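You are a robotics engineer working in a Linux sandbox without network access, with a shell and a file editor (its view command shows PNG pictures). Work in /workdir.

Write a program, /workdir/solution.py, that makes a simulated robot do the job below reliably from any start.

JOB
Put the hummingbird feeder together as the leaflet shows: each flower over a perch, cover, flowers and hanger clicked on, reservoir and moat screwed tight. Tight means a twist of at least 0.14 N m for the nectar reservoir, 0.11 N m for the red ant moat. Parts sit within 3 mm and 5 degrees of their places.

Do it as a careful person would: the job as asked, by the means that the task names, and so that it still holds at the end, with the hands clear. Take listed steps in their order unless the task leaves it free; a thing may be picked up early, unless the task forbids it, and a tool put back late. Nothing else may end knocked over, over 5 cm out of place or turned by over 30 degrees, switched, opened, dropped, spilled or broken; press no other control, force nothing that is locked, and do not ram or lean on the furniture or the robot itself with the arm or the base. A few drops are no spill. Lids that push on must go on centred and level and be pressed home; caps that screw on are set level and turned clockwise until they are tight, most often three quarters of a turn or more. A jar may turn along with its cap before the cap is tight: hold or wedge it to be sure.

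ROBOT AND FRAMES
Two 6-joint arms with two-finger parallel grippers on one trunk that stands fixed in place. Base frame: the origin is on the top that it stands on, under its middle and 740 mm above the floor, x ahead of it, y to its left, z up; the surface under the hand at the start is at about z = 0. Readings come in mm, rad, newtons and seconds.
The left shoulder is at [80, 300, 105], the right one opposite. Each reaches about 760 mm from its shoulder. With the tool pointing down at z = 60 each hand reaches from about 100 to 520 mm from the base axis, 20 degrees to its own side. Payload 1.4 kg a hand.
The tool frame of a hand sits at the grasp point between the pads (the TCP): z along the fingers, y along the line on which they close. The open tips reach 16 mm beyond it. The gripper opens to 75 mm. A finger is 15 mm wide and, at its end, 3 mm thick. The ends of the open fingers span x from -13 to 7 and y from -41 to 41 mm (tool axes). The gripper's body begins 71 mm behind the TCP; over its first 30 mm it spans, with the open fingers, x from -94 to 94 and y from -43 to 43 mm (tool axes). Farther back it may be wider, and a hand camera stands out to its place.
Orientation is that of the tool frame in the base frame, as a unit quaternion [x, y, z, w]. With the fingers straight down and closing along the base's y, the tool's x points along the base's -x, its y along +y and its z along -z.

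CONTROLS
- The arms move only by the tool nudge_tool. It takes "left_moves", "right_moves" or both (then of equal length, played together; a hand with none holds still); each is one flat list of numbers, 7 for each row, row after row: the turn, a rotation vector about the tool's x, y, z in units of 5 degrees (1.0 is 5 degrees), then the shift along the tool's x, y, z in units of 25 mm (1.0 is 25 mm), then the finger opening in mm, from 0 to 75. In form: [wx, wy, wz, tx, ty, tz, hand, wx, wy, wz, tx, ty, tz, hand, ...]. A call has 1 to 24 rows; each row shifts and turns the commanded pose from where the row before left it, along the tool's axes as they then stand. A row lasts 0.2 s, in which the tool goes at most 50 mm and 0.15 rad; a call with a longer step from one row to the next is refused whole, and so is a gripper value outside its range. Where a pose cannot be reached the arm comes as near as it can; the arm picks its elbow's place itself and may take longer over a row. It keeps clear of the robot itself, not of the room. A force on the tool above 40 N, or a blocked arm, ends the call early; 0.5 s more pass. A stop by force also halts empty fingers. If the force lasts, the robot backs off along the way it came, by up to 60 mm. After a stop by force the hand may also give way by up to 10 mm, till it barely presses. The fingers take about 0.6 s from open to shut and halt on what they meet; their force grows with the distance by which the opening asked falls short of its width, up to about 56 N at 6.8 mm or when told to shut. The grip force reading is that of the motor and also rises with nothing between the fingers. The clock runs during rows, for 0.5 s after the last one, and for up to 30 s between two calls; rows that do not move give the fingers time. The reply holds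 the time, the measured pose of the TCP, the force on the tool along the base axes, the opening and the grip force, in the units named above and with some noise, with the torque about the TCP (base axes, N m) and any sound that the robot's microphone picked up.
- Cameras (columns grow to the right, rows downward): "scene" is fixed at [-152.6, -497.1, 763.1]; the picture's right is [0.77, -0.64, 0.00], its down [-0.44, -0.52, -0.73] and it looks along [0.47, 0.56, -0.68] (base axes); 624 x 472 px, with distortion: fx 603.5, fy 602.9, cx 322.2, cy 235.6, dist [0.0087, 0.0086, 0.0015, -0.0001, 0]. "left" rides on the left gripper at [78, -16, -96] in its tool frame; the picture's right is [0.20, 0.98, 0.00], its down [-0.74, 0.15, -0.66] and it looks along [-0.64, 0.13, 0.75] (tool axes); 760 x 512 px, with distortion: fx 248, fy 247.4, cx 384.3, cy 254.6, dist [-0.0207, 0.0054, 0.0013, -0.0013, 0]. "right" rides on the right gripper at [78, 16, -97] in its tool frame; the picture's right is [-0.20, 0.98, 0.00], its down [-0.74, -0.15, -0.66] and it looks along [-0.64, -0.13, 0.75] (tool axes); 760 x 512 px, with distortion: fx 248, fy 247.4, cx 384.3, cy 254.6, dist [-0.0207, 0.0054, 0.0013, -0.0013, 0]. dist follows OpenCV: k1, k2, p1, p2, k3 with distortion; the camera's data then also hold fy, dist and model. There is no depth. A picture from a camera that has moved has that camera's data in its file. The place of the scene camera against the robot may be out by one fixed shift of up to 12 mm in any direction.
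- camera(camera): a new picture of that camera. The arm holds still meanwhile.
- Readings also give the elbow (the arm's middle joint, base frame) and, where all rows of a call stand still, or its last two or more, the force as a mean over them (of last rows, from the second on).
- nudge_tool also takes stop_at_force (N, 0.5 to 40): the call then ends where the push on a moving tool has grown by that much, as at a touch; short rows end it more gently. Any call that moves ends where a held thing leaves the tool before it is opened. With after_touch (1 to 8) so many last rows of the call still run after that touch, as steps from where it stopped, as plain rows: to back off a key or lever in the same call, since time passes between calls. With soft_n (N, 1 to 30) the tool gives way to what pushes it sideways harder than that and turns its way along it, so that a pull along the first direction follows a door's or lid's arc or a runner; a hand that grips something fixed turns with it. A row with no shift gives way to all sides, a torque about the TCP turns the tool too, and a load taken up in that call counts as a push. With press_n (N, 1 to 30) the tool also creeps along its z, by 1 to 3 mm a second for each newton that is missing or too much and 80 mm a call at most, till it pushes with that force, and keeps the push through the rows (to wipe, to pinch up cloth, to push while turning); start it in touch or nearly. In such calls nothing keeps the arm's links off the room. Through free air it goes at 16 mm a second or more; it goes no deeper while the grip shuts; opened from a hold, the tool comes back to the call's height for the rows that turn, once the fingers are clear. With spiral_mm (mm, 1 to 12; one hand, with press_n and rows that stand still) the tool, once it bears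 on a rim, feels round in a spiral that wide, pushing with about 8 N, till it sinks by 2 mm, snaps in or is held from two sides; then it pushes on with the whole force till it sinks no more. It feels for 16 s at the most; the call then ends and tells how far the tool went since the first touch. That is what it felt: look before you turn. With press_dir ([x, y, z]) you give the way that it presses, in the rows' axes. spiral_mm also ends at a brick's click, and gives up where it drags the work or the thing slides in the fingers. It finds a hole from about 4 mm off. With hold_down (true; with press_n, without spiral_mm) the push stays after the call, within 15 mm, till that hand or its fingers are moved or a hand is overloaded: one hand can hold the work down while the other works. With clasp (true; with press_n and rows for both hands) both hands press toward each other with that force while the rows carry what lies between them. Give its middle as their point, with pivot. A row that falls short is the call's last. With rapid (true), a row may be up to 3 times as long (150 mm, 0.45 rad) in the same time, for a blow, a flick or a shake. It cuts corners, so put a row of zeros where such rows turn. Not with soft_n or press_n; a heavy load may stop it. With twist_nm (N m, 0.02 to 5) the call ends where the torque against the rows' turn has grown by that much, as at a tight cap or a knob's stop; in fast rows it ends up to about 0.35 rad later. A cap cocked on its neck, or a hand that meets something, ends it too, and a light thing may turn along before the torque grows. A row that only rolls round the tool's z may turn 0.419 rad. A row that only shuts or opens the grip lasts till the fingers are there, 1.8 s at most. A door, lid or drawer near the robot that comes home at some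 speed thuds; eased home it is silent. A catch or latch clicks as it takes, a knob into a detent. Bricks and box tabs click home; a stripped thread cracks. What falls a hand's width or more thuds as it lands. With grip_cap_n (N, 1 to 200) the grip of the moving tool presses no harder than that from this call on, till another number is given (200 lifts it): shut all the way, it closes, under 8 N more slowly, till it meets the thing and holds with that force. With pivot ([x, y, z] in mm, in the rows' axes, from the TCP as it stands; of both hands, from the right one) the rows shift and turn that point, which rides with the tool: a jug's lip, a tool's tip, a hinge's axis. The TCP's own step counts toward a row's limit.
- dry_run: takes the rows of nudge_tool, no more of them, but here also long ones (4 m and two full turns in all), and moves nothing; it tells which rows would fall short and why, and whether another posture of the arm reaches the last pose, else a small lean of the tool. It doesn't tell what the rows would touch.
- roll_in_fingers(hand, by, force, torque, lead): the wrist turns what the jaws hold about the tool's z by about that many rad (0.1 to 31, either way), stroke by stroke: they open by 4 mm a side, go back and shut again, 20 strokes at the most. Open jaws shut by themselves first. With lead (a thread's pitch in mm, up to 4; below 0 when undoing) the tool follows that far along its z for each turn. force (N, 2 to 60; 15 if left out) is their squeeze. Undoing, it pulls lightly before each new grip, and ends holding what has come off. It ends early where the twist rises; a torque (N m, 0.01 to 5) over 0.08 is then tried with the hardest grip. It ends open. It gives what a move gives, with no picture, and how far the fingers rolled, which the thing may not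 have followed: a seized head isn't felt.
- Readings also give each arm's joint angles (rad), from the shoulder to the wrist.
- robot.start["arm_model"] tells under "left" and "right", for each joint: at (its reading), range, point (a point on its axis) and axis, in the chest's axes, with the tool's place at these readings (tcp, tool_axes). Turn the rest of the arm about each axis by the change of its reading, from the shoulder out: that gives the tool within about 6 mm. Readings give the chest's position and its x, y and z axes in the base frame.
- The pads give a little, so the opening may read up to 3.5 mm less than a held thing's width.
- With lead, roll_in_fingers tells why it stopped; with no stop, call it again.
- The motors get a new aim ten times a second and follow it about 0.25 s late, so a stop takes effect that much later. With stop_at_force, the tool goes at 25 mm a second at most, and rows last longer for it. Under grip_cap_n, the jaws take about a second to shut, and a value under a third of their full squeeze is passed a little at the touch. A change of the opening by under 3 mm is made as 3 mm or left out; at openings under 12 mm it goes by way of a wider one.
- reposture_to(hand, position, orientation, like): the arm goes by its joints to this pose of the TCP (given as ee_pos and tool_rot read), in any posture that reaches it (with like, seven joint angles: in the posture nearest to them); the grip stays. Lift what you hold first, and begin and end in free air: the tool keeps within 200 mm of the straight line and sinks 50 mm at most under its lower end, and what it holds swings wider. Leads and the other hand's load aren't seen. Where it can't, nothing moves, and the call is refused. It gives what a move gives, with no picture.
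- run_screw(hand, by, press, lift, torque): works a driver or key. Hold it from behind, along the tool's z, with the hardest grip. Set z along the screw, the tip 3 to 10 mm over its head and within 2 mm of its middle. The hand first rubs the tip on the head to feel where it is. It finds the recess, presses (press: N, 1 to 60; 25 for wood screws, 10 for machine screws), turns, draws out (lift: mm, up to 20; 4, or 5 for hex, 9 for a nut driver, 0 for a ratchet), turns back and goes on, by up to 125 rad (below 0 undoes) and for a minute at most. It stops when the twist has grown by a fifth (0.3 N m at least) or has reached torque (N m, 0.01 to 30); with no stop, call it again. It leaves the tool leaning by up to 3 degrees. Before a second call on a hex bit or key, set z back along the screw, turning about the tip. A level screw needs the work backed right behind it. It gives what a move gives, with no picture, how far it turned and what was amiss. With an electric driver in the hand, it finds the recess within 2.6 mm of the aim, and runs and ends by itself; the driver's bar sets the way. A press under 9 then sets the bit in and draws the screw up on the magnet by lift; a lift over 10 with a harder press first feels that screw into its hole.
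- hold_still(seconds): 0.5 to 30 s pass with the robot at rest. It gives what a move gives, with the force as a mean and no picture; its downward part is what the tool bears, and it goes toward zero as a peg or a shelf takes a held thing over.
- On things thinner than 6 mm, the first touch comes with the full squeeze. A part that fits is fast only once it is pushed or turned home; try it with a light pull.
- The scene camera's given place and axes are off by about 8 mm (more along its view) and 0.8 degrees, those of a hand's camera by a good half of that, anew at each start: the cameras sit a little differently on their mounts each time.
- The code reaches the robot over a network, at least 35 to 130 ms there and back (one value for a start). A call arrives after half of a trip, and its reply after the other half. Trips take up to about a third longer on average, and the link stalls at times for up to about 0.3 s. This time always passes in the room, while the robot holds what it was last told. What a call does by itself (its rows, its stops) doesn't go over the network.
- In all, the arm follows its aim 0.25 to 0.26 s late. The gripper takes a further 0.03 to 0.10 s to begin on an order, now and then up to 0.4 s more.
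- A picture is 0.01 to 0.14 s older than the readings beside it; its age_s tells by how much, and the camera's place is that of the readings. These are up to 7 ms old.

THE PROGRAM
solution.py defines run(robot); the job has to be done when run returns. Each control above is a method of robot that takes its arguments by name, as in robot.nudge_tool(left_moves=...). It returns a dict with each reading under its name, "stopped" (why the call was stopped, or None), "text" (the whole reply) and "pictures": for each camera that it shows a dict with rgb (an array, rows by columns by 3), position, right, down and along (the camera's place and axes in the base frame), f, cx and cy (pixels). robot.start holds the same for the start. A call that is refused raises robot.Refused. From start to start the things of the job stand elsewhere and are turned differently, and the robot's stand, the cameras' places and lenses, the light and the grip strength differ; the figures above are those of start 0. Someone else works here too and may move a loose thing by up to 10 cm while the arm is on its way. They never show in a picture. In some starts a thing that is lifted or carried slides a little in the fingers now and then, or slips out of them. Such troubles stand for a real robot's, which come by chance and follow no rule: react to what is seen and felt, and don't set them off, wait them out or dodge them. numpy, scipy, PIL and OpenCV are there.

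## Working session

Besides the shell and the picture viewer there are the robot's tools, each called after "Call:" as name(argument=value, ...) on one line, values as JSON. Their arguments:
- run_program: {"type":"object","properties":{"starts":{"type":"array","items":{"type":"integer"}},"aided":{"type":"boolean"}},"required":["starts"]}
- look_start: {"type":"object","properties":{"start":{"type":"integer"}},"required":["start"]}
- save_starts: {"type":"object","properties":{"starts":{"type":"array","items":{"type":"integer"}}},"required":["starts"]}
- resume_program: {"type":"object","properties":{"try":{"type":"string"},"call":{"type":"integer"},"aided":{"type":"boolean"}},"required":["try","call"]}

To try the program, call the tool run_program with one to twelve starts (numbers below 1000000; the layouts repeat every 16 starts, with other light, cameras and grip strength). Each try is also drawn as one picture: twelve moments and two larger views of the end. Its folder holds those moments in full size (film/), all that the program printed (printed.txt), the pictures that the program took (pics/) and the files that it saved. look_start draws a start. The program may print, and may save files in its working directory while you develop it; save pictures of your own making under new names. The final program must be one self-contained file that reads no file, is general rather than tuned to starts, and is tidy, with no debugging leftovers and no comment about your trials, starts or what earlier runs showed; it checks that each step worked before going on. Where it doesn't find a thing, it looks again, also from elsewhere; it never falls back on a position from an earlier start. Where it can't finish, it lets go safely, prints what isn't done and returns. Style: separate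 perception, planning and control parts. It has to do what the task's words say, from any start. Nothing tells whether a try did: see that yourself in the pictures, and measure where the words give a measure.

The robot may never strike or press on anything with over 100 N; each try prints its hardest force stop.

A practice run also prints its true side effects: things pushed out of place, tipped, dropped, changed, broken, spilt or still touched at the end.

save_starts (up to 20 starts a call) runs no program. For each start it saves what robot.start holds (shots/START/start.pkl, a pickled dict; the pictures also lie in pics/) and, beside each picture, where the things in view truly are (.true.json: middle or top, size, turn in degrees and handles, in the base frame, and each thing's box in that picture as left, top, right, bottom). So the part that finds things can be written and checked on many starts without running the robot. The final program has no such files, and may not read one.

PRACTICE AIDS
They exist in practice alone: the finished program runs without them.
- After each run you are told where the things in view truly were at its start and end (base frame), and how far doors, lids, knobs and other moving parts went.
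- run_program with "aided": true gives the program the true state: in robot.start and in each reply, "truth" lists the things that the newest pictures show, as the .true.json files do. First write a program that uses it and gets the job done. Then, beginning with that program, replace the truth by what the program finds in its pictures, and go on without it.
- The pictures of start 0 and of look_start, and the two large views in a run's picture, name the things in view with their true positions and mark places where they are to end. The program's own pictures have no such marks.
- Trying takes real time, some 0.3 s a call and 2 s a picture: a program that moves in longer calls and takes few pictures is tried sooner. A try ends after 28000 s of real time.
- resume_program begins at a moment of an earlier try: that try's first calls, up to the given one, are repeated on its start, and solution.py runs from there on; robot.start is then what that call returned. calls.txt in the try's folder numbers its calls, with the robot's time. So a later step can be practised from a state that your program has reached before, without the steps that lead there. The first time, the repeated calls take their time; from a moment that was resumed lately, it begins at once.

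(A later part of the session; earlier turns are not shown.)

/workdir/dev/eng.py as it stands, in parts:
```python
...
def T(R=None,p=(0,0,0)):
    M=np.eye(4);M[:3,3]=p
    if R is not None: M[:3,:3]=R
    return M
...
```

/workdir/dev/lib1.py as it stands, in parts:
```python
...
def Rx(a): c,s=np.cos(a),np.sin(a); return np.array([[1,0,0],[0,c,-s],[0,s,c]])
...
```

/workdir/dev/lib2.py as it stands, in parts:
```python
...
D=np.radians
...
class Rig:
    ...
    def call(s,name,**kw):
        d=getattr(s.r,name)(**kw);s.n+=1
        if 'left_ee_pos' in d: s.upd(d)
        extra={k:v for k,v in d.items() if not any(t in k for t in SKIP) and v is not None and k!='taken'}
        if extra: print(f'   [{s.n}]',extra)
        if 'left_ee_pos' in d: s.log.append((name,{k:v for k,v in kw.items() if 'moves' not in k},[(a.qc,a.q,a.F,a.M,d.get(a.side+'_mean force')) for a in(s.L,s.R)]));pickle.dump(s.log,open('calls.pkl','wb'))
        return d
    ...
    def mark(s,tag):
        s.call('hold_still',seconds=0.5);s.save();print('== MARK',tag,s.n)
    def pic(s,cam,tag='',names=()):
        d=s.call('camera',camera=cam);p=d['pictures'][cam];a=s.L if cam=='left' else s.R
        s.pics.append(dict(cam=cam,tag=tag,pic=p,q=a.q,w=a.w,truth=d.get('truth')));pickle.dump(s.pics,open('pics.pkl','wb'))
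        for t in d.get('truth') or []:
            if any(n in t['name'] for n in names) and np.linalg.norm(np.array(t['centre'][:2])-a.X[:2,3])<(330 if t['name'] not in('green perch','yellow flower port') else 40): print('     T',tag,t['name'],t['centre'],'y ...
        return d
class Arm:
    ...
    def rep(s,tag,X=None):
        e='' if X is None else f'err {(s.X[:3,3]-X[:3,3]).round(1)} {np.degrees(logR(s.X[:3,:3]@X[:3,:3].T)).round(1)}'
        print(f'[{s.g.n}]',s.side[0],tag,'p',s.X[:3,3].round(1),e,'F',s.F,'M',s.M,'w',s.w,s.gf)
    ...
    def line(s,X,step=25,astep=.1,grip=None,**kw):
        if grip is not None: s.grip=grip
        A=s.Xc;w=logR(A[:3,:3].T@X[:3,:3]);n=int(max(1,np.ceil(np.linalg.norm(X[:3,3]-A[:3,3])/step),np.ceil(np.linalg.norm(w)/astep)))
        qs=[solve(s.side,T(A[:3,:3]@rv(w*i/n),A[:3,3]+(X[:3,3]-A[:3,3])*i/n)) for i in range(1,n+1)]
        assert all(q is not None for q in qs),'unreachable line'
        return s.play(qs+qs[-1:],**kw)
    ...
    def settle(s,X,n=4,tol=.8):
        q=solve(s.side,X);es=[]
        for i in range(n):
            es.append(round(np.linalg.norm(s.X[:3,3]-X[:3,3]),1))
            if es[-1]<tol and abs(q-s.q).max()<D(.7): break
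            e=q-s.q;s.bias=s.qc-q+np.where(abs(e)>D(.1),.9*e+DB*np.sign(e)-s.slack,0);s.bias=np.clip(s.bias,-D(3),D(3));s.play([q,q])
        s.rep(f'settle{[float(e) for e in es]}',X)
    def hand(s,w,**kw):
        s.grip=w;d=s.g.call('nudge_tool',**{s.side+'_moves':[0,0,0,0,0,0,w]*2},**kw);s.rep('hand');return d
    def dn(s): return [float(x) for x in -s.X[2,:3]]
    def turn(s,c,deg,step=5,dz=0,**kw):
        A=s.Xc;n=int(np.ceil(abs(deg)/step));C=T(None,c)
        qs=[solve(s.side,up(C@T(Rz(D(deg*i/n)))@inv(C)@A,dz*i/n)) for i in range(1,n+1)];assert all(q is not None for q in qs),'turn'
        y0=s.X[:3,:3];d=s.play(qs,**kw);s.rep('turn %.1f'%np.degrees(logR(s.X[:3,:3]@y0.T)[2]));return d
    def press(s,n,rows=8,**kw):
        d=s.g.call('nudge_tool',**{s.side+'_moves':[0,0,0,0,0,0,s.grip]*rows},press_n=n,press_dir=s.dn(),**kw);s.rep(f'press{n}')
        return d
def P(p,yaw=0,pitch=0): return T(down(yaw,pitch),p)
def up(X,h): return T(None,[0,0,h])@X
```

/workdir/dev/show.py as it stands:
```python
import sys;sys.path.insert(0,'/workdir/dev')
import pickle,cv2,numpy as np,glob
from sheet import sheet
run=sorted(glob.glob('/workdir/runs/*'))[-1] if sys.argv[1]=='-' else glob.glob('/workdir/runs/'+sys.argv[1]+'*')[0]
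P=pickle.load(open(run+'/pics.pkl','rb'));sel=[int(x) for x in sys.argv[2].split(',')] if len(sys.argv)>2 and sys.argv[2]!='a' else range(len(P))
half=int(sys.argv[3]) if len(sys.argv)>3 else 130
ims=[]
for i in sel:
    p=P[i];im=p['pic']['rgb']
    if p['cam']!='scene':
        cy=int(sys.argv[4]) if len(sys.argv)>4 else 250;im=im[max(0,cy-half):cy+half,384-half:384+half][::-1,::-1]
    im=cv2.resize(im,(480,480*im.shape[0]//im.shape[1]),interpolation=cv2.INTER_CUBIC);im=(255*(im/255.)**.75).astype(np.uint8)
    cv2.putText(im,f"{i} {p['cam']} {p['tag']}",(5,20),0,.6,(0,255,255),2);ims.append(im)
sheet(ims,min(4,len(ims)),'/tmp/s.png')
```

Call:
resume_program(try="015_start0", call=140, aided=true)

```text
start 0: the program ran to its end; ended at 342 s after 105 calls; force stops 0; side effects: none; picture: runs/016_start0/film.png
truly, at the start (base frame, mm): feeder basin middle [250.0, 21.0, 13.0], turned -64.0 degrees; white baffle ring middle [422.0, 457.0, 9.0], turned -120.0 degrees; green perch middle [169.0, 316.0, 10.0], turned 160.0 degrees; green perch middle [328.0, 389.0, 10.0], turned 97.0 degrees; green perch middle [349.0, -336.0, 10.0], turned 141.0 degrees; green perch middle [431.0, 35.0, 10.0], turned -166.0 degrees; feeder cover middle [364.0, 266.0, 15.0], turned -87.0 degrees; yellow flower port middle [219.0, 187.0, 11.0], turned -86.0 degrees; yellow flower port middle [216.0, -201.0, 11.0], turned -122.0 degrees; yellow flower port middle [419.0, 105.0, 11.0], turned -137.0 degrees; yellow flower port middle [360.0, -244.0, 11.0], turned -26.0 degrees; nectar reservoir middle [155.0, -69.0, 29.0], turned -58.0 degrees; red ant moat middle [445.0, -286.0, 20.0], turned -120.0 degrees; hanger middle [447.0, -42.0, 8.0], turned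 2.0 degrees; drying block middle [410.0, -150.0, 13.0], turned -90.0 degrees; leaflet middle [614.0, 20.0, 133.0], turned -90.0 degrees
truly, at the end (base frame, mm): feeder basin middle [242.0, 66.0, 13.0], turned 86.0 degrees; white baffle ring middle [243.0, 66.0, 13.0], turned -42.0 degrees; green perch middle [169.0, 316.0, 10.0], turned 160.0 degrees; green perch middle [178.0, 140.0, 14.0], turned 131.0 degrees; green perch middle [349.0, -336.0, 10.0], turned 141.0 degrees; green perch middle [431.0, 35.0, 10.0], turned -166.0 degrees; feeder cover middle [242.0, 66.0, 34.0], turned -2.0 degrees; yellow flower port middle [219.0, 187.0, 11.0], turned -86.0 degrees; yellow flower port middle [216.0, -201.0, 11.0], turned -122.0 degrees; yellow flower port middle [419.0, 105.0, 11.0], turned -137.0 degrees; yellow flower port middle [360.0, -244.0, 11.0], turned -26.0 degrees; nectar reservoir middle [242.0, 66.0, 107.0], turned 42.0 degrees; red ant moat middle [445.0, -286.0, 20.0], turned -120.0 degrees; hanger middle [447.0, -42.0, 8.0], turned 2.0 degrees; drying block middle [410.0, -150.0, 13.0], turned -90.0 degrees; leaflet middle [614.0, 20.0, 133.0], turned -90.0 degrees
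  67.7 150.4]  F [ 0.4  2.1 -0.4] M [-0.15  0.18  0.05] w 57.1 16.4
[218] l turn -30.2 p [246.9  69.3 150.7]  F [ 2.3 -1.9  4.2] M [-0.17  0.37  0.06] w 57.1 16.0
[219] l turn -30.6 p [248.4  69.3 150.5]  F [ 2.7 -3.5  5. ] M [0.15 0.31 0.  ] w 57.1 16.3
     T turn feeder basin [252.0, 64.0, 15.0] yaw -102.0 tilt 1 [0.0, 29.0]
     T turn nectar reservoir [250.0, 64.0, 109.0] yaw -91.0 tilt 1 [33.0, 184.0]
[221] l hand p [247.9  70.5 150.1]  F [ 1.6 -1.4  1.1] M [-0.01 -0.01  0.02] w 75.0 0.0
[222] l turn 118.4 p [246.   72.4 149. ]  F [ 2.4 -1.9  1.4] M [ 0.    0.01 -0.03] w 75.0 0.1
[225] l settle[3.9, 2.3, 2.0] p [243.7  70.6 149. ] err [ 0.7  0.6 -1. ] [-0.1 -0.1 -0.2] F [ 1.6 -2.   1.5] M [0.02 0.01 0.03] w 75.0 0.1
[226] l hand p [245.7  67.5 148.9]  F [ 0.9 -2.3 -0.4] M [ 0.07  0.02 -0.03] w 56.8 16.4
[227] l turn -29.0 p [245.8  66.7 148.9]  F [ 1.4 -0.4  0.2] M [-0.13  0.12  0.04] w 56.8 16.5
[228] l turn -29.1 p [244.3  65.4 149. ]  F [-0.7  0.6 -0.3] M [-0.04  0.16  0.05] w 56.8 16.4
[229] l turn -29.4 p [242.1  64.4 148.3]  F [ 0.7 -2.3  4.6] M [-0.16  0.14  0.22] w 56.8 16.3
[230] l turn -30.4 p [241.1  66.3 148.5]  F [ 0.4 -3.2  2.5] M [-0.07  0.24  0.19] w 56.8 16.3
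     T turn feeder basin [240.0, 59.0, 13.0] yaw -165.0 tilt 0 [0.0, 26.0]
     T turn nectar reservoir [240.0, 59.0, 107.0] yaw 151.0 tilt 0 [32.0, 181.0]
[232] l hand p [243.9  68.5 148.1]  F [ 1.7 -2.   1.8] M [0.01 0.06 0.04] w 75.0 0.0
[233] l turn 118.3 p [242.8  68.8 149.6]  F [ 1.2 -2.8  0.4] M [ 0.    0.03 -0.05] w 75.0 0.6
[236] l settle[1.3, 1.0, 0.9] p [243.1  68.9 150.3] err [ 0.1 -1.1  0.3] [-0.4 -0.1 -0.1] F [ 1.  -2.3  2.1] M [-0.04  0.02 -0.04] w 75.0 0.4
[237] l hand p [245.3  68.5 150.4]  F [ 2.2 -3.7  4.9] M [ 0.07  0.02 -0.02] w 56.8 16.7
[238] l turn -28.4 p [244.8  69.2 150. ]  F [-1.6  1.  -2.6] M [-0.12  0.09  0.07] w 56.8 16.6
[239] l turn -29.8 p [243.7  67.4 150.4]  F [ 0.7 -1.1  1.1] M [-0.23  0.12  0.18] w 56.8 16.2
[240] l turn -29.8 p [242.3  70.6 149.6]  F [ 1.2 -2.7  3.3] M [-0.17  0.22  0.2 ] w 56.8 16.8
[241] l turn -30.2 p [241.7  73.2 150.3]  F [ 1.7 -2.3  4. ] M [-0.14  0.07  0.28] w 56.8 16.3
     T turn feeder basin [241.0, 66.0, 13.0] yaw 85.0 tilt 0 [0.0, 26.0]
     T turn nectar reservoir [241.0, 66.0, 107.0] yaw 41.0 tilt 0 [32.0, 181.0]
[243] l hand p [243.   73.5 150. ]  F [ 0.5 -0.9  0.6] M [-0.04  0.    0.02] w 75.0 0.1
[244] l turn 118.2 p [240.9  76.1 150.1]  F [ 2.1 -1.5  0.5] M [ 0.01  0.06 -0.02] w 75.0 0.0
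== MARK tight 245
```

```bash
cd /workdir; head -30 $(ls -d runs/* | tail -1)/printed.txt | cut -c1-500
```

```text
{'stopped': None, 'text': 'every row is in reach', 'every row is in reach': '', 'truth': [{'name': 'feeder basin', 'centre': [243.0, 70.0, 13.0], 'size': [144.0, 144.0, 26.0], 'yaw': -62.0, 'tilt': 0, 'foot_top_z': [0.0, 26.0]}, {'name': 'green perch', 'centre': [169.0, 316.0, 10.0], 'size': [43.0, 44.0, 19.0], 'yaw': 160.0, 'tilt': 0, 'foot_top_z': [0.0, 19.0]}, {'name': 'green perch', 'centre': [336.0, 41.0, 14.0], 'size': [43.0, 44.0, 19.0], 'yaw': -17.0, 'tilt': 3, 'foot_top_z': [4.0, 25.0]}
{'stopped': None, 'text': 'right hand would fall short: row 1 (row 1: the arm would meet the other arm; short by 470.0 mm and 0.0 rad; no clear posture reaches the last pose from here)', 'right hand would fall short': 'row 1 (row 1: the arm would meet the other arm; short by 470.0 mm and 0.0 rad; no clear posture reaches the last pose from here)', 'truth': [{'name': 'feeder basin', 'centre': [243.0, 70.0, 13.0], 'size': [144.0, 144.0, 26.0], 'yaw': -62.0, 'tilt': 0, 'foot_top_z': [0.0, 26.0]}, {
[ 0.06  0.21  0.11 -0.52  0.67  0.73] [ 301.8 -150.2   98.7]
[154] l settle[4.0, 1.0, 1.0, 1.4] p [242.7  69.9 150.1] err [-0.3 -0.1  0.1] [-0.   0.2  0. ] F [-0.8  2.2 -1.8] M [-0.02 -0.03 -0.01] w 75.0 0.1
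     T pre nectar reservoir [252.0, 75.0, 112.0] yaw -135.0 tilt 0 [38.0, 187.0]
[157] l turn 59.0 p [240.6  71.1 150.3]  F [ 1.7 -2.2  0.7] M [ 0.01 -0.01 -0.03] w 75.0 0.1
== MARK top 158
[161] l settle[2.5, 1.3, 2.1] p [242.   70.6 149.4] err [-1.   0.6 -0.6] [-0.2  0.3  0.1] F [ 1.4 -2.   0.9] M [-0.05  0.09  0.  ] w 75.0 0.0
[162] l hand p [241.   72.2 149.5]  F [-2.5  2.5  0.1] M [-0.06  0.04 -0.01] w 57.1 16.2
[163] l turn -28.4 p [242.9  71.5 149.2]  F [-1.8  1.9 -2.2] M [ 0.07 -0.02  0.02] w 57.1 16.1
[164] l turn -30.1 p [243.7  69.9 149.1]  F [-2.   1.5 -1.7] M [-0.03 -0.05  0.03] w 57.1 16.9
[165] l turn -31.0 p [246.2  70.2 149.5]  F [ 3.9 -2.8  2.9] M [0.02 0.21 0.09] w 57.1 17.1
[166] l turn -29.6 p [248.7  70.  150.4]  F [ 3.2 -3.6  5.6] M [0.13 0.35 0.07] w 57.1 16.2
     T turn feeder basin [251.0, 58.0, 15.0] yaw -85.0 tilt 2 [0.0, 30.0]
     T turn nectar reservoir [248.0, 58.0, 114.0] yaw 119.0 tilt 2 [38.0, 189.0]
[168] l hand p [246.6  71.3 150.4]  F [0.5 0.  1.1] M [-0.03 -0.06  0.03] w 75.0 0.0
[169] l turn 118.0 p [241.4  69.7 149.8]  F [ 1.4 -2.3  1.8] M [-0.1   0.04 -0.02] w 75.0 0.1
[172] l settle[1.6, 0.8, 3.0] p [243.3  69.  148.8] err [ 0.3 -1.  -1.2] [-0.1 -0.2 -0.2] F [-0.4  0.7  0. ] M [-0.09  0.    0.02] w 75.0 0.2
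[173] l hand p [245.3  68.7 147.5]  F [-1.3 -0.1  0.2] M [-0.09 -0.04  0.01] w 56.8 16.5
[174] l turn -29.2 p [244.   69.9 148.2]  F [-0.6  2.6  0.1] M [-0.29  0.17  0.11] w 56.8 16.7
[175] l turn -30.4 p [243.8  72.6 149.1]  F [1.9 3.3 5.8] M [-0.39  0.19  0.07] w 56.8 16.8
[176] l turn -30.2 p [246.3  75.4 149.1]  F [ 4.7 -1.5  5.5] M [-0.08  0.19  0.1 ] w 56.8 16.5
[177] l turn -29.6 p [248.   71.8 148. ]  F [ 4.8 -1.2  4.5] M [-0.08  0.24  0.06] w 56.8 16.9
     T turn feeder basin [251.0, 61.0, 15.0] yaw -86.0 tilt 1 [0.0, 30.0]
     T turn nectar reservoir [249.0, 61.0, 113.0] yaw 18.0 tilt 2 [37.0, 188.0]
[179] l hand p [245.1  70.9 146.4]  F [ 0.6 -0.6  0. ] M [-0.03 -0.05  0.01] w 75.0 0.0
[180] l turn 118.1 p [240.1  71.1 147.8]  F [ 1.6 -2.   1.2] M [ 0.    0.   -0.05] w 75.0 0.0
[183] l settle[3.8, 0.9, 0.9] p [243.2  69.9 148.3] err [ 0.2 -0.1 -1.7] [ 0.2  0.2 -0.5] F [ 1.  -0.5  0.4] M [ 0.06 -0.02  0.02] w 75.0 0.1
[184] l hand p [244.4  66.8 147.7]  F [ 0.2 -0.6  1. ] M [0.05 0.04 0.01] w 57.1 16.6
[185] l turn -28.5 p [242.4  66.2 147.6]  F [-1.3  1.9  0.3] M [0.05 0.13 0.04] w 57.1 16.4
```

```bash
cd /workdir; grep -E " T |turn -" $(ls -d runs/* | tail -1)/printed.txt | awk '/turn -/{match($0,/M \[[^]]*\]/);n=split(substr($0,RSTART+3,RLENGTH-4),a," ");printf "%s ",a[n];next}{print}' | cut -c1-150; python3 dev/show.py - 0,1,2,8 200 256
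```

```text
     T pre nectar reservoir [252.0, 75.0, 112.0] yaw -135.0 tilt 0 [38.0, 187.0]
0.02 0.03 0.09 0.07      T turn feeder basin [251.0, 58.0, 15.0] yaw -85.0 tilt 2 [0.0, 30.0]
     T turn nectar reservoir [248.0, 58.0, 114.0] yaw 119.0 tilt 2 [38.0, 189.0]
0.11 0.07 0.1 0.06      T turn feeder basin [251.0, 61.0, 15.0] yaw -86.0 tilt 1 [0.0, 30.0]
     T turn nectar reservoir [249.0, 61.0, 113.0] yaw 18.0 tilt 2 [37.0, 188.0]
0.04 0.07 0.08 0.07      T turn feeder basin [251.0, 61.0, 15.0] yaw -90.0 tilt 1 [0.0, 29.0]
     T turn nectar reservoir [249.0, 61.0, 112.0] yaw -92.0 tilt 1 [36.0, 187.0]
0.05 0.06 0.06 0.03      T turn feeder basin [250.0, 63.0, 14.0] yaw -94.0 tilt 1 [0.0, 29.0]
     T turn nectar reservoir [248.0, 63.0, 111.0] yaw 148.0 tilt 1 [35.0, 186.0]
0.07 0.06 0.06 0.05      T turn feeder basin [250.0, 63.0, 14.0] yaw -99.0 tilt 1 [0.0, 29.0]
     T turn nectar reservoir [248.0, 64.0, 110.0] yaw 29.0 tilt 1 [34.0, 185.0]
0.05 0.05 0.06 0.      T turn feeder basin [252.0, 64.0, 15.0] yaw -102.0 tilt 1 [0.0, 29.0]
     T turn nectar reservoir [250.0, 64.0, 109.0] yaw -91.0 tilt 1 [33.0, 184.0]
0.04 0.05 0.22 0.19      T turn feeder basin [240.0, 59.0, 13.0] yaw -165.0 tilt 0 [0.0, 26.0]
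     T turn nectar reservoir [240.0, 59.0, 107.0] yaw 151.0 tilt 0 [32.0, 181.0]
0.07 0.18 0.2 0.28      T turn feeder basin [241.0, 66.0, 13.0] yaw 85.0 tilt 0 [0.0, 26.0]
     T turn nectar reservoir [241.0, 66.0, 107.0] yaw 41.0 tilt 0 [32.0, 181.0]
```

View /tmp/s.png

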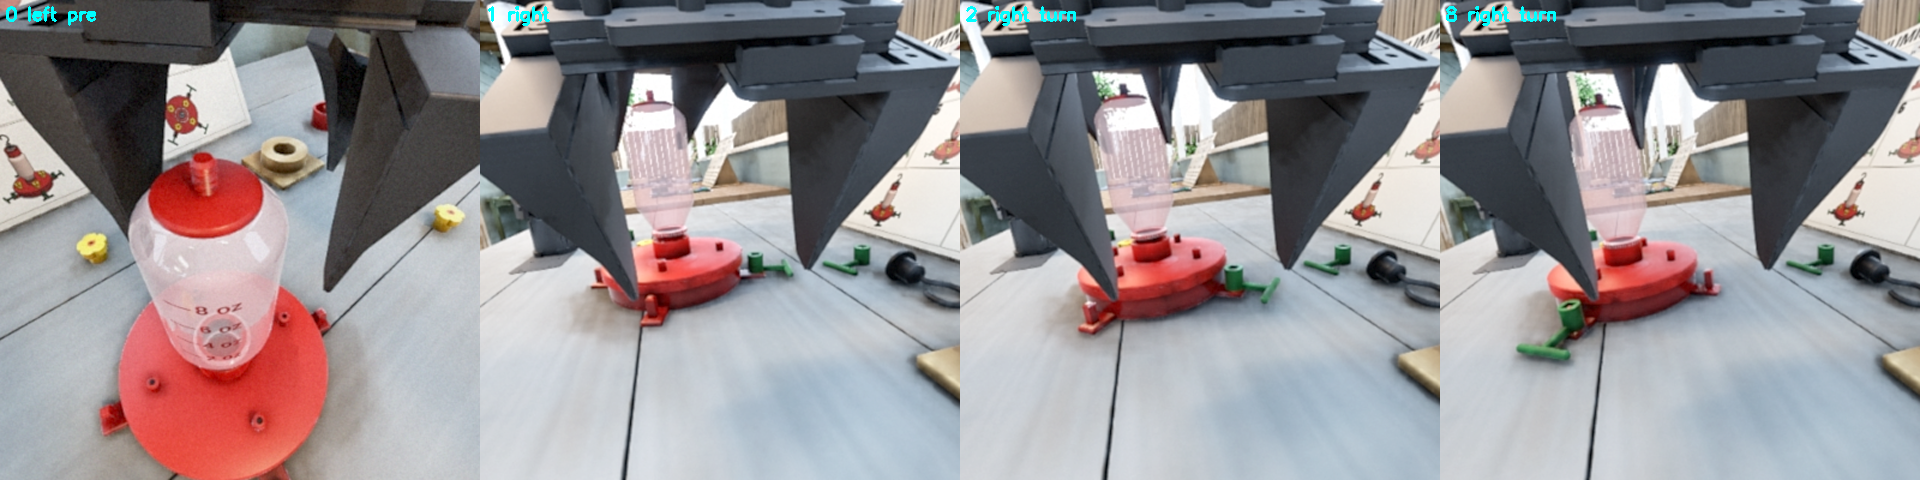

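```bash
cd /workdir; cat > solution.py <<'EOF'
import sys;sys.path.insert(0,'/workdir/dev')
from lib2 import *
def pol(r,a): return np.array([r*np.cos(D(a)),r*np.sin(D(a)),0])
def run(robot):
    g=Rig(robot,('016_start0',245));L,R=g.L,g.R
    B=np.array([242,66,0.]);yaw=-52
    L.settle(P(B+[0,0,150],yaw+60,0),3);L.hand(0,grip_cap_n=200)
    for n,t in((10,.2),(10,.3),(10,.4),(20,.5),(20,.7),(30,.9),(30,1.2),(30,1.6)):
        L.press(n,rows=4);q=L.qc
        d=L.turn(B,-16,2,twist_nm=t,press_n=n,press_dir=L.dn());print(n,t,np.degrees(L.q-q).round(1))
        g.pic('right','turn',['reser','basin'])
    g.mark('tight')
EOF
python3 - <<'EOF'
s=open('/workdir/dev/lib2.py').read()
s=s.replace("        if extra: print(f'   [{s.n}]',extra)","        if extra: print(f'   [{s.n}]',str(extra).replace('; the commanded pose is now the measured one','')[:260])")
open('/workdir/dev/lib2.py','w').write(s)
EOF
```

```text
(no output)
```

Call:
resume_program(try="016_start0", call=245, aided=true)

```text
start 0: the program ran to its end; ended at 380 s after 29 calls; force stops 0; side effects: hb bottle is still touched; picture: runs/017_start0/film.png
truly, at the start (base frame, mm): feeder basin middle [250.0, 21.0, 13.0], turned -64.0 degrees; white baffle ring middle [422.0, 457.0, 9.0], turned -120.0 degrees; green perch middle [169.0, 316.0, 10.0], turned 160.0 degrees; green perch middle [328.0, 389.0, 10.0], turned 97.0 degrees; green perch middle [349.0, -336.0, 10.0], turned 141.0 degrees; green perch middle [431.0, 35.0, 10.0], turned -166.0 degrees; feeder cover middle [364.0, 266.0, 15.0], turned -87.0 degrees; yellow flower port middle [219.0, 187.0, 11.0], turned -86.0 degrees; yellow flower port middle [216.0, -201.0, 11.0], turned -122.0 degrees; yellow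 flower port middle [419.0, 105.0, 11.0], turned -137.0 degrees; yellow flower port middle [360.0, -244.0, 11.0], turned -26.0 degrees; nectar reservoir middle [155.0, -69.0, 29.0], turned -58.0 degrees; red ant moat middle [445.0, -286.0, 20.0], turned -120.0 degrees; hanger middle [447.0, -42.0, 8.0], turned 2.0 degrees; drying block middle [410.0, -150.0, 13.0], turned -90.0 degrees; leaflet middle [614.0, 20.0, 133.0], turned -90.0 degrees
truly, at the end (base frame, mm): feeder basin middle [242.0, 66.0, 13.0], turned 85.0 degrees; green perch middle [169.0, 316.0, 10.0], turned 160.0 degrees; green perch middle [179.0, 141.0, 14.0], turned 130.0 degrees; green perch middle [349.0, -336.0, 10.0], turned 141.0 degrees; green perch middle [431.0, 35.0, 10.0], turned -166.0 degrees; feeder cover middle [241.0, 66.0, 34.0], turned -117.0 degrees; yellow flower port middle [219.0, 187.0, 11.0], turned -86.0 degrees; yellow flower port middle [216.0, -201.0, 11.0], turned -122.0 degrees; yellow flower port middle [419.0, 105.0, 11.0], turned -137.0 degrees; yellow flower port middle [360.0, -244.0, 11.0], turned -26.0 degrees; nectar reservoir middle [241.0, 67.0, 107.0], turned -73.0 degrees; red ant moat middle [445.0, -286.0, 20.0], turned -120.0 degrees; hanger middle [447.0, -42.0, 8.0], turned 2.0 degrees; drying block middle [410.0, -150.0, 13.0], turned -90.0 degrees; leaflet middle [614.0, 20.0, 133.0], turned -90.0 degrees
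 0.28] w 56.3 55.9
10 0.3 [-1.2  1.  -0.9 -0.3  0.1 12. ]
     T turn feeder basin [242.0, 66.0, 13.0] yaw 86.0 tilt 0 [0.0, 26.0]
     T turn nectar reservoir [241.0, 67.0, 107.0] yaw 22.0 tilt 1 [33.0, 182.0]
[256] l press10 p [240.2  67.7 145.9]  F [ 3.4 -0.9 13.7] M [ 0.15 -0.08  0.14] w 56.3 56.3
[257] l turn -15.2 p [240.1  67.7 146.1]  F [ 0.6  0.  10.2] M [ 0.2  -0.12  0.25] w 56.3 56.4
10 0.4 [-1.6  0.5 -0.4 -0.5  0.1 11.7]
     T turn feeder basin [242.0, 66.0, 13.0] yaw 86.0 tilt 0 [0.0, 26.0]
     T turn nectar reservoir [242.0, 67.0, 107.0] yaw 6.0 tilt 1 [32.0, 182.0]
[259] l press20 p [239.6  68.1 145.9]  F [ 2.6 -3.9 19.7] M [ 0.58 -0.09  0.14] w 56.3 56.0
[260] l turn -14.7 p [239.8  68.  145.8]  F [ 0.3 -2.6 17.5] M [ 0.21 -0.1   0.37] w 56.3 55.5
20 0.5 [-1.7 -0.7  1.2 -1.3  0.  10.7]
     T turn feeder basin [242.0, 66.0, 13.0] yaw 85.0 tilt 0 [0.0, 26.0]
     T turn nectar reservoir [242.0, 67.0, 107.0] yaw -9.0 tilt 1 [32.0, 182.0]
[262] l press20 p [239.9  68.1 145.8]  F [ 1.4 -0.9 19.2] M [ 0.12 -0.13  0.32] w 56.3 56.2
[263] l turn -15.0 p [240.   67.7 146. ]  F [ 2.  -3.4 20.6] M [ 0.15 -0.02  0.46] w 56.3 55.9
20 0.7 [-1.8 -1.6  2.2 -1.9  0.  10.2]
     T turn feeder basin [242.0, 66.0, 13.0] yaw 85.0 tilt 0 [0.0, 26.0]
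     T turn nectar reservoir [241.0, 67.0, 107.0] yaw -25.0 tilt 1 [32.0, 182.0]
[265] l press30 p [238.8  68.5 143.7]  F [ 2.7 -5.1 29.4] M [0.21 0.04 0.4 ] w 56.3 56.2
[266] l turn -14.7 p [238.5  68.  141.6]  F [ 1.2 -5.  29.6] M [0.04 0.2  0.64] w 56.3 55.4
30 0.9 [-1.9 -2.6  4.5 -3.2  0.1  9.5]
     T turn feeder basin [242.0, 66.0, 13.0] yaw 85.0 tilt 0 [0.0, 26.0]
     T turn nectar reservoir [241.0, 67.0, 107.0] yaw -40.0 tilt 1 [32.0, 182.0]
[268] l press30 p [238.9  68.3 140.9]  F [ 0.7 -3.9 29.3] M [-0.02  0.28  0.43] w 56.3 56.0
[269] l turn -15.1 p [238.5  67.5 141.1]  F [ 1.2 -3.5 31.1] M [-0.22  0.43  0.59] w 56.3 55.6
30 1.2 [-1.8 -2.8  4.8 -3.1  0.3  9.8]
     T turn feeder basin [242.0, 66.0, 13.0] yaw 85.0 tilt 0 [0.0, 26.0]
     T turn nectar reservoir [241.0, 67.0, 107.0] yaw -56.0 tilt 1 [32.0, 182.0]
[271] l press30 p [238.8  67.8 140.7]  F [ 0.4 -4.3 30.4] M [-0.3   0.32  0.46] w 56.3 55.6
[272] l turn -15.2 p [238.7  67.9 141. ]  F [ 1.  -5.3 31.4] M [-0.04  0.73  0.64] w 56.3 55.9
30 1.6 [-1.4 -3.4  5.6 -3.3  0.6 10. ]
     T turn feeder basin [242.0, 66.0, 13.0] yaw 85.0 tilt 0 [0.0, 26.0]
     T turn nectar reservoir [241.0, 67.0, 107.0] yaw -72.0 tilt 1 [32.0, 182.0]
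== MARK tight 274
```

```bash
cd /workdir; head -26 $(ls -d runs/* | tail -1)/printed.txt | cut -c1-300
```

```text
[248] l settle[10.1, 1.3, 1.2] p [241.2  67.2 146.9] err [-0.8  1.2 -3.1] [0.4 0.3 0.1] F [ 1.9 -2.2  0.5] M [0.06 0.02 0.04] w 75.0 0.1
[249] l hand p [241.1  66.7 146.8]  F [ 1.1 -0.6 -0.2] M [-0.02  0.07  0.03] w 56.3 56.3
   [250] {'heard': 'pop'}
[250] l press10 p [240.3  67.2 146.5]  F [ 0.5  1.5 10.5] M [ 0.3  -0.01 -0.02] w 56.3 55.6
   [251] {'stopped': 'stopped in row 5 (left hand): the torque grew by the amount asked'}
[251] l turn -6.7 p [240.3  67.3 147. ]  F [ 2.  -0.6  6.3] M [ 0.24 -0.01 -0.05] w 56.3 55.6
10 0.2 [-0.4  0.8 -0.6  0.2 -0.5  6. ]
     T turn feeder basin [242.0, 66.0, 13.0] yaw 86.0 tilt 0 [0.0, 26.0]
     T turn nectar reservoir [242.0, 66.0, 108.0] yaw 35.0 tilt 0 [33.0, 183.0]
[253] l press10 p [239.9  67.6 146.5]  F [ 3.4 -0.9 10.5] M [ 0.27 -0.05  0.03] w 56.3 55.2
[254] l turn -13.3 p [240.2  68.  146.2]  F [ 3.1 -1.9 13.3] M [ 0.26 -0.05  0.28] w 56.3 55.9
10 0.3 [-1.2  1.  -0.9 -0.3  0.1 12. ]
     T turn feeder basin [242.0, 66.0, 13.0] yaw 86.0 tilt 0 [0.0, 26.0]
     T turn nectar reservoir [241.0, 67.0, 107.0] yaw 22.0 tilt 1 [33.0, 182.0]
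[256] l press10 p [240.2  67.7 145.9]  F [ 3.4 -0.9 13.7] M [ 0.15 -0.08  0.14] w 56.3 56.3
[257] l turn -15.2 p [240.1  67.7 146.1]  F [ 0.6  0.  10.2] M [ 0.2  -0.12  0.25] w 56.3 56.4
10 0.4 [-1.6  0.5 -0.4 -0.5  0.1 11.7]
     T turn feeder basin [242.0, 66.0, 13.0] yaw 86.0 tilt 0 [0.0, 26.0]
     T turn nectar reservoir [242.0, 67.0, 107.0] yaw 6.0 tilt 1 [32.0, 182.0]
[259] l press20 p [239.6  68.1 145.9]  F [ 2.6 -3.9 19.7] M [ 0.58 -0.09  0.14] w 56.3 56.0
[260] l turn -14.7 p [239.8  68.  145.8]  F [ 0.3 -2.6 17.5] M [ 0.21 -0.1   0.37] w 56.3 55.5
20 0.5 [-1.7 -0.7  1.2 -1.3  0.  10.7]
     T turn feeder basin [242.0, 66.0, 13.0] yaw 85.0 tilt 0 [0.0, 26.0]
     T turn nectar reservoir [242.0, 67.0, 107.0] yaw -9.0 tilt 1 [32.0, 182.0]
[262] l press20 p [239.9  68.1 145.8]  F [ 1.4 -0.9 19.2] M [ 0.12 -0.13  0.32] w 56.3 56.2
[263] l turn -15.0 p [240.   67.7 146. ]  F [ 2.  -3.4 20.6] M [ 0.15 -0.02  0.46] w 56.3 55.9
```

```bash
cd /workdir; cat > solution.py <<'EOF'
import sys;sys.path.insert(0,'/workdir/dev')
from lib2 import *
def pol(r,a): return np.array([r*np.cos(D(a)),r*np.sin(D(a)),0])
def run(robot):
    g=Rig(robot,('016_start0',245));L,R=g.L,g.R
    B=np.array([242,66,0.]);yaw=-52
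    X=P(B+[0,0,150],yaw+60,0)
    L.settle(X,3);L.hand(0,grip_cap_n=15);g.call('hold_still',seconds=1);g.pic('right','turn',['reser','basin','cover'])
    X=L.Xc
    for h in(2,4,6,8):
        L.line(up(X,-h));L.rep(f'h{h}')
    g.pic('right','turn',['reser','basin','cover'])
    for k in range(12):
        L.turn(B,-3,1)
        if k%4==3: g.pic('right','turn',['reser','basin','cover'])
    g.mark('tight')
EOF
```

```text
(no output)
```

Call:
resume_program(try="016_start0", call=245, aided=true)

```text
start 0: the program ran to its end; ended at 369 s after 27 calls; force stops 0; side effects: hb bottle is still touched; picture: runs/018_start0/film.png
truly, at the start (base frame, mm): feeder basin middle [250.0, 21.0, 13.0], turned -64.0 degrees; white baffle ring middle [422.0, 457.0, 9.0], turned -120.0 degrees; green perch middle [169.0, 316.0, 10.0], turned 160.0 degrees; green perch middle [328.0, 389.0, 10.0], turned 97.0 degrees; green perch middle [349.0, -336.0, 10.0], turned 141.0 degrees; green perch middle [431.0, 35.0, 10.0], turned -166.0 degrees; feeder cover middle [364.0, 266.0, 15.0], turned -87.0 degrees; yellow flower port middle [219.0, 187.0, 11.0], turned -86.0 degrees; yellow flower port middle [216.0, -201.0, 11.0], turned -122.0 degrees; yellow flower port middle [419.0, 105.0, 11.0], turned -137.0 degrees; yellow flower port middle [360.0, -244.0, 11.0], turned -26.0 degrees; nectar reservoir middle [155.0, -69.0, 29.0], turned -58.0 degrees; red ant moat middle [445.0, -286.0, 20.0], turned -120.0 degrees; hanger middle [447.0, -42.0, 8.0], turned 2.0 degrees; drying block middle [410.0, -150.0, 13.0], turned -90.0 degrees; leaflet middle [614.0, 20.0, 133.0], turned -90.0 degrees
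truly, at the end (base frame, mm): feeder basin middle [231.0, 64.0, 13.0], turned 61.0 degrees; white baffle ring middle [231.0, 64.0, 13.0], turned -67.0 degrees; green perch middle [169.0, 316.0, 10.0], turned 160.0 degrees; green perch middle [203.0, 158.0, 15.0], turned 113.0 degrees; green perch middle [349.0, -336.0, 10.0], turned 141.0 degrees; green perch middle [431.0, 35.0, 10.0], turned -166.0 degrees; feeder cover middle [231.0, 64.0, 34.0], turned -27.0 degrees; yellow flower port middle [222.0, 191.0, 11.0], turned -89.0 degrees; yellow flower port middle [216.0, -201.0, 11.0], turned -122.0 degrees; yellow flower port middle [419.0, 105.0, 11.0], turned -137.0 degrees; yellow flower port middle [360.0, -244.0, 11.0], turned -26.0 degrees; nectar reservoir middle [231.0, 64.0, 107.0], turned 17.0 degrees; red ant moat middle [445.0, -286.0, 20.0], turned -120.0 degrees; hanger middle [447.0, -42.0, 8.0], turned 2.0 degrees; drying block middle [410.0, -150.0, 13.0], turned -90.0 degrees; leaflet middle [614.0, 20.0, 133.0], turned -90.0 degrees
4.0] yaw -2.0 tilt 0 [19.0, 48.0]
     T turn nectar reservoir [242.0, 66.0, 107.0] yaw 42.0 tilt 0 [32.0, 181.0]
[252] l h2 p [241.3  66.1 149. ]  F [ 2.5 -0.8  5.3] M [ 0.1  -0.03  0.02] w 57.1 14.4
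[253] l h4 p [241.3  66.1 148.7]  F [ 4.3 -2.  11.2] M [0.21 0.08 0.01] w 57.1 13.7
[254] l h6 p [241.   66.4 147.7]  F [ 4.9  0.3 14.8] M [ 0.15 -0.05  0.02] w 57.1 13.9
[255] l h8 p [241.   66.4 147.1]  F [ 4.4  0.5 19.5] M [ 0.03 -0.03  0.01] w 57.1 15.2
     T turn feeder basin [242.0, 66.0, 13.0] yaw 86.0 tilt 0 [0.0, 26.0]
     T turn feeder cover [242.0, 66.0, 34.0] yaw -2.0 tilt 0 [19.0, 48.0]
     T turn nectar reservoir [242.0, 66.0, 107.0] yaw 42.0 tilt 0 [32.0, 181.0]
[257] l turn -0.9 p [240.6  66.  146.4]  F [ 3.4  0.8 15.5] M [ 0.12 -0.02  0.29] w 57.1 14.9
[258] l turn -2.4 p [239.4  65.6 145.5]  F [ 4.5  0.3 14.2] M [0.12 0.   0.38] w 57.1 14.1
[259] l turn -2.7 p [238.5  64.8 145. ]  F [ 0.7  1.3 10.7] M [ 0.13 -0.04  0.42] w 57.1 13.4
[260] l turn -2.8 p [238.   64.1 144.6]  F [0.1 0.3 8.7] M [ 0.16 -0.05  0.4 ] w 57.1 13.9
     T turn feeder basin [239.0, 63.0, 13.0] yaw 81.0 tilt 0 [0.0, 26.0]
     T turn feeder cover [239.0, 63.0, 34.0] yaw -6.0 tilt 0 [19.0, 48.0]
     T turn nectar reservoir [239.0, 63.0, 107.0] yaw 38.0 tilt 0 [32.0, 181.0]
[262] l turn -2.6 p [236.7  63.7 144. ]  F [-1.   1.4  9.8] M [ 0.06 -0.04  0.5 ] w 56.8 13.2
[263] l turn -4.0 p [235.2  64.3 144.3]  F [-2.2  1.7  5.4] M [-0.06 -0.09  0.39] w 56.8 13.4
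[264] l turn -2.7 p [234.3  64.  144.3]  F [ 2.4 -2.5  8.9] M [0.17 0.03 0.41] w 56.8 13.4
[265] l turn -2.6 p [233.6  63.8 144.3]  F [ 1.6 -2.2 11.1] M [0.12 0.01 0.49] w 56.8 13.6
     T turn feeder basin [234.0, 63.0, 13.0] yaw 71.0 tilt 0 [0.0, 26.0]
     T turn feeder cover [234.0, 63.0, 34.0] yaw -17.0 tilt 0 [19.0, 48.0]
     T turn nectar reservoir [234.0, 63.0, 107.0] yaw 27.0 tilt 0 [32.0, 181.0]
[267] l turn -3.3 p [232.7  64.6 143.7]  F [-2.2  1.9  7.2] M [ 0.06 -0.03  0.49] w 56.8 13.1
[268] l turn -3.3 p [232.3  64.8 143.7]  F [ 3.7 -2.1 10.1] M [0.07 0.03 0.4 ] w 56.8 13.4
[269] l turn -2.9 p [231.7  64.9 143.6]  F [-1.3  0.1  6.3] M [ 0.09 -0.05  0.39] w 56.8 13.2
[270] l turn -2.9 p [230.6  65.  143.4]  F [-1.2  0.8  6.2] M [ 0.06 -0.03  0.39] w 56.8 12.7
     T turn feeder basin [232.0, 64.0, 13.0] yaw 61.0 tilt 0 [0.0, 26.0]
     T turn feeder cover [232.0, 64.0, 34.0] yaw -27.0 tilt 0 [19.0, 48.0]
     T turn nectar reservoir [231.0, 64.0, 107.0] yaw 17.0 tilt 0 [32.0, 181.0]
== MARK tight 272
```

```bash
cd /workdir; head -9 $(ls -d runs/* | tail -1)/printed.txt | cut -c1-300
```

```text
[248] l settle[10.1, 1.5, 1.2] p [241.8  66.3 150.1] err [-0.2  0.3  0.1] [ 0.2 -0.  -0.1] F [-0.3  1.   0.6] M [ 0.02 -0.05 -0.01] w 75.0 0.1
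[249] l hand p [241.4  66.8 149.1]  F [0.3 0.3 0.7] M [0.19 0.05 0.03] w 57.1 14.1
     T turn feeder basin [242.0, 66.0, 13.0] yaw 86.0 tilt 0 [0.0, 26.0]
     T turn feeder cover [242.0, 66.0, 34.0] yaw -2.0 tilt 0 [19.0, 48.0]
     T turn nectar reservoir [242.0, 66.0, 107.0] yaw 42.0 tilt 0 [32.0, 181.0]
[252] l h2 p [241.3  66.1 149. ]  F [ 2.5 -0.8  5.3] M [ 0.1  -0.03  0.02] w 57.1 14.4
[253] l h4 p [241.3  66.1 148.7]  F [ 4.3 -2.  11.2] M [0.21 0.08 0.01] w 57.1 13.7
[254] l h6 p [241.   66.4 147.7]  F [ 4.9  0.3 14.8] M [ 0.15 -0.05  0.02] w 57.1 13.9
[255] l h8 p [241.   66.4 147.1]  F [ 4.4  0.5 19.5] M [ 0.03 -0.03  0.01] w 57.1 15.2
```

```bash
cd /workdir; cat > solution.py <<'EOF'
import sys;sys.path.insert(0,'/workdir/dev')
from lib2 import *
def pol(r,a): return np.array([r*np.cos(D(a)),r*np.sin(D(a)),0])
def run(robot):
    g=Rig(robot,('016_start0',245));L,R=g.L,g.R
    B=np.array([242,66,0.]);yaw=-52
    X=P(B+[0,0,150],yaw+60,0)
    L.settle(X,3);L.hand(0,grip_cap_n=200);g.call('hold_still',seconds=1);g.pic('right','turn',['reser','cover'])
    X=L.Xc
    for h in(2,4,6):
        L.line(up(X,-h));L.rep(f'h{h}')
    g.pic('right','turn',['reser','cover']);X=L.Xc
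    for a in(1,2,3,4,6,8,0):
        L.line(X@T(Rx(D(a))));L.rep(f'tilt{a}')
    g.pic('right','turn',['reser','cover'])
    L.line(up(X,18),3);g.pic('right','lift',['reser','basin','cover'])
    for h in(6,3,0,-3,-6): L.line(up(X,h),3);L.rep(f'h{h}')
    g.pic('right','turn',['reser','basin','cover'])
    g.mark('tight')
EOF
```

```text
(no output)
```

Call:
resume_program(try="016_start0", call=245, aided=true)

```text
start 0: the program crashed; ended at 359 s after 18 calls; force stops 0; side effects: hb bottle is still touched; picture: runs/019_start0/film.png
truly, at the start (base frame, mm): feeder basin middle [250.0, 21.0, 13.0], turned -64.0 degrees; white baffle ring middle [422.0, 457.0, 9.0], turned -120.0 degrees; green perch middle [169.0, 316.0, 10.0], turned 160.0 degrees; green perch middle [328.0, 389.0, 10.0], turned 97.0 degrees; green perch middle [349.0, -336.0, 10.0], turned 141.0 degrees; green perch middle [431.0, 35.0, 10.0], turned -166.0 degrees; feeder cover middle [364.0, 266.0, 15.0], turned -87.0 degrees; yellow flower port middle [219.0, 187.0, 11.0], turned -86.0 degrees; yellow flower port middle [216.0, -201.0, 11.0], turned -122.0 degrees; yellow flower port middle [419.0, 105.0, 11.0], turned -137.0 degrees; yellow flower port middle [360.0, -244.0, 11.0], turned -26.0 degrees; nectar reservoir middle [155.0, -69.0, 29.0], turned -58.0 degrees; red ant moat middle [445.0, -286.0, 20.0], turned -120.0 degrees; hanger middle [447.0, -42.0, 8.0], turned 2.0 degrees; drying block middle [410.0, -150.0, 13.0], turned -90.0 degrees; leaflet middle [614.0, 20.0, 133.0], turned -90.0 degrees
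truly, at the end (base frame, mm): feeder basin middle [242.0, 66.0, 13.0], turned 85.0 degrees; white baffle ring middle [242.0, 65.0, 13.0], turned -42.0 degrees; green perch middle [169.0, 316.0, 10.0], turned 160.0 degrees; green perch middle [179.0, 140.0, 14.0], turned 130.0 degrees; green perch middle [349.0, -336.0, 10.0], turned 141.0 degrees; green perch middle [431.0, 35.0, 10.0], turned -166.0 degrees; feeder cover middle [242.0, 66.0, 35.0], turned -3.0 degrees; yellow flower port middle [219.0, 187.0, 11.0], turned -86.0 degrees; yellow flower port middle [216.0, -201.0, 11.0], turned -122.0 degrees; yellow flower port middle [419.0, 105.0, 11.0], turned -137.0 degrees; yellow flower port middle [360.0, -244.0, 11.0], turned -26.0 degrees; nectar reservoir middle [241.0, 66.0, 108.0], turned 41.0 degrees; red ant moat middle [445.0, -286.0, 20.0], turned -120.0 degrees; hanger middle [447.0, -42.0, 8.0], turned 2.0 degrees; drying block middle [410.0, -150.0, 13.0], turned -90.0 degrees; leaflet middle [614.0, 20.0, 133.0], turned -90.0 degrees
[248] l settle[10.1, 1.3, 1.2] p [241.2  67.2 146.9] err [-0.8  1.2 -3.1] [0.4 0.3 0.1] F [ 1.9 -2.2  0.5] M [0.06 0.02 0.04] w 75.0 0.1
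[249] l hand p [241.1  66.7 146.8]  F [ 1.1 -0.6 -0.2] M [-0.02  0.07  0.03] w 56.3 56.3
     T turn feeder cover [242.0, 66.0, 34.0] yaw -2.0 tilt 0 [19.0, 48.0]
     T turn nectar reservoir [242.0, 66.0, 107.0] yaw 42.0 tilt 0 [32.0, 181.0]
[252] l h2 p [240.6  66.2 146.4]  F [ 4.1 -1.9  6.3] M [0.16 0.22 0.03] w 56.3 56.0
   [253] {'heard': 'pop'}
[253] l h4 p [240.   66.9 146.2]  F [ 4.2 -1.  11.6] M [ 0.46  0.18 -0.07] w 56.3 56.1
[254] l h6 p [239.6  67.3 146.2]  F [ 2.6 -0.7 16. ] M [ 0.19 -0.13 -0.03] w 56.3 56.7
     T turn feeder cover [242.0, 66.0, 34.0] yaw -2.0 tilt 1 [19.0, 50.0]
     T turn nectar reservoir [242.0, 67.0, 107.0] yaw 42.0 tilt 1 [32.0, 182.0]
[256] l tilt1 p [239.2  68.2 146.7]  F [ 4.6 -1.6 18.4] M [ 0.61  0.13 -0.09] w 56.3 55.7
[257] l tilt2 p [237.6  69.9 147.3]  F [ 5.  -0.4 21.8] M [ 0.88  0.14 -0.14] w 56.3 56.0
[258] l tilt3 p [237.8  71.9 148.1]  F [ 3.8 -2.1 23.7] M [ 1.22 -0.04 -0.1 ] w 56.3 55.8
[259] l tilt4 p [237.4  73.  147.6]  F [ 3.4 -1.8 24.8] M [ 1.23 -0.07 -0.12] w 56.3 55.7
[260] l tilt6 p [236.4  75.6 148.7]  F [ 4.  -0.9 25. ] M [ 1.34 -0.06 -0.19] w 56.3 56.1
[261] l tilt8 p [234.4  77.  148.6]  F [ 3.5  0.3 28.5] M [ 1.54  0.07 -0.19] w 56.3 55.9
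[262] l tilt0 p [239.6  66.1 146. ]  F [0.9 2.8 9.8] M [ 0.05  0.01 -0.01] w 56.3 56.2
     T turn feeder cover [242.0, 66.0, 35.0] yaw -3.0 tilt 1 [19.0, 50.0]
     T turn nectar reservoir [241.0, 66.0, 108.0] yaw 41.0 tilt 1 [33.0, 183.0]
Traceback (most recent call last):
  File "solution.py", line 16, in run
    L.line(up(X,18),3);g.pic('right','lift',['reser','basin','cover'])
    ~~~~~~^^^^^^^^^^^^
  File "/workdir/dev/lib2.py", line 88, in line
    assert all(q is not None for q in qs),'unreachable line'
           ~~~^^^^^^^^^^^^^^^^^^^^^^^^^^^
AssertionError: unreachable line
```

```bash
cd /workdir; head -9 $(ls -d runs/* | tail -1)/printed.txt | cut -c1-300
```

```text
[248] l settle[10.1, 1.3, 1.2] p [241.2  67.2 146.9] err [-0.8  1.2 -3.1] [0.4 0.3 0.1] F [ 1.9 -2.2  0.5] M [0.06 0.02 0.04] w 75.0 0.1
[249] l hand p [241.1  66.7 146.8]  F [ 1.1 -0.6 -0.2] M [-0.02  0.07  0.03] w 56.3 56.3
     T turn feeder cover [242.0, 66.0, 34.0] yaw -2.0 tilt 0 [19.0, 48.0]
     T turn nectar reservoir [242.0, 66.0, 107.0] yaw 42.0 tilt 0 [32.0, 181.0]
[252] l h2 p [240.6  66.2 146.4]  F [ 4.1 -1.9  6.3] M [0.16 0.22 0.03] w 56.3 56.0
   [253] {'heard': 'pop'}
[253] l h4 p [240.   66.9 146.2]  F [ 4.2 -1.  11.6] M [ 0.46  0.18 -0.07] w 56.3 56.1
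[254] l h6 p [239.6  67.3 146.2]  F [ 2.6 -0.7 16. ] M [ 0.19 -0.13 -0.03] w 56.3 56.7
     T turn feeder cover [242.0, 66.0, 34.0] yaw -2.0 tilt 1 [19.0, 50.0]
```

```bash
cd /workdir; cat > solution.py <<'EOF'
import sys;sys.path.insert(0,'/workdir/dev')
from lib2 import *
def pol(r,a): return np.array([r*np.cos(D(a)),r*np.sin(D(a)),0])
def run(robot):
    g=Rig(robot,('016_start0',245));L,R=g.L,g.R
    B=np.array([242,66,0.]);yaw=-52
    X=P(B+[0,0,150],yaw+60,0)
    L.settle(X,3);L.hand(0,grip_cap_n=200);g.call('hold_still',seconds=1);g.pic('right','turn')
    X=L.Xc
    for h in(2,4): L.line(up(X,-h));L.rep(f'h{h}')
    L.line(X);L.hand(75);g.pic('right','free',['reser','cover','basin'])
    L.settle(P(B+[0,0,148],yaw,0),3);L.hand(0,grip_cap_n=25);X=L.Xc
    for h in(2,4,6,8,10,12,14,6,0): L.line(up(X,-h));L.rep(f'h{h}')
    g.pic('right','turn',['reser','cover'])
    L.line(up(X,8),3);L.rep('lift');g.pic('right','lift',['reser','basin','cover'])
    for h in(0,-3,-6,-9,-12,0): L.line(up(X,h),3);L.rep(f'h{h}')
    g.pic('right','turn',['reser','basin','cover'])
    g.mark('tight')
EOF
```

```text
(no output)
```

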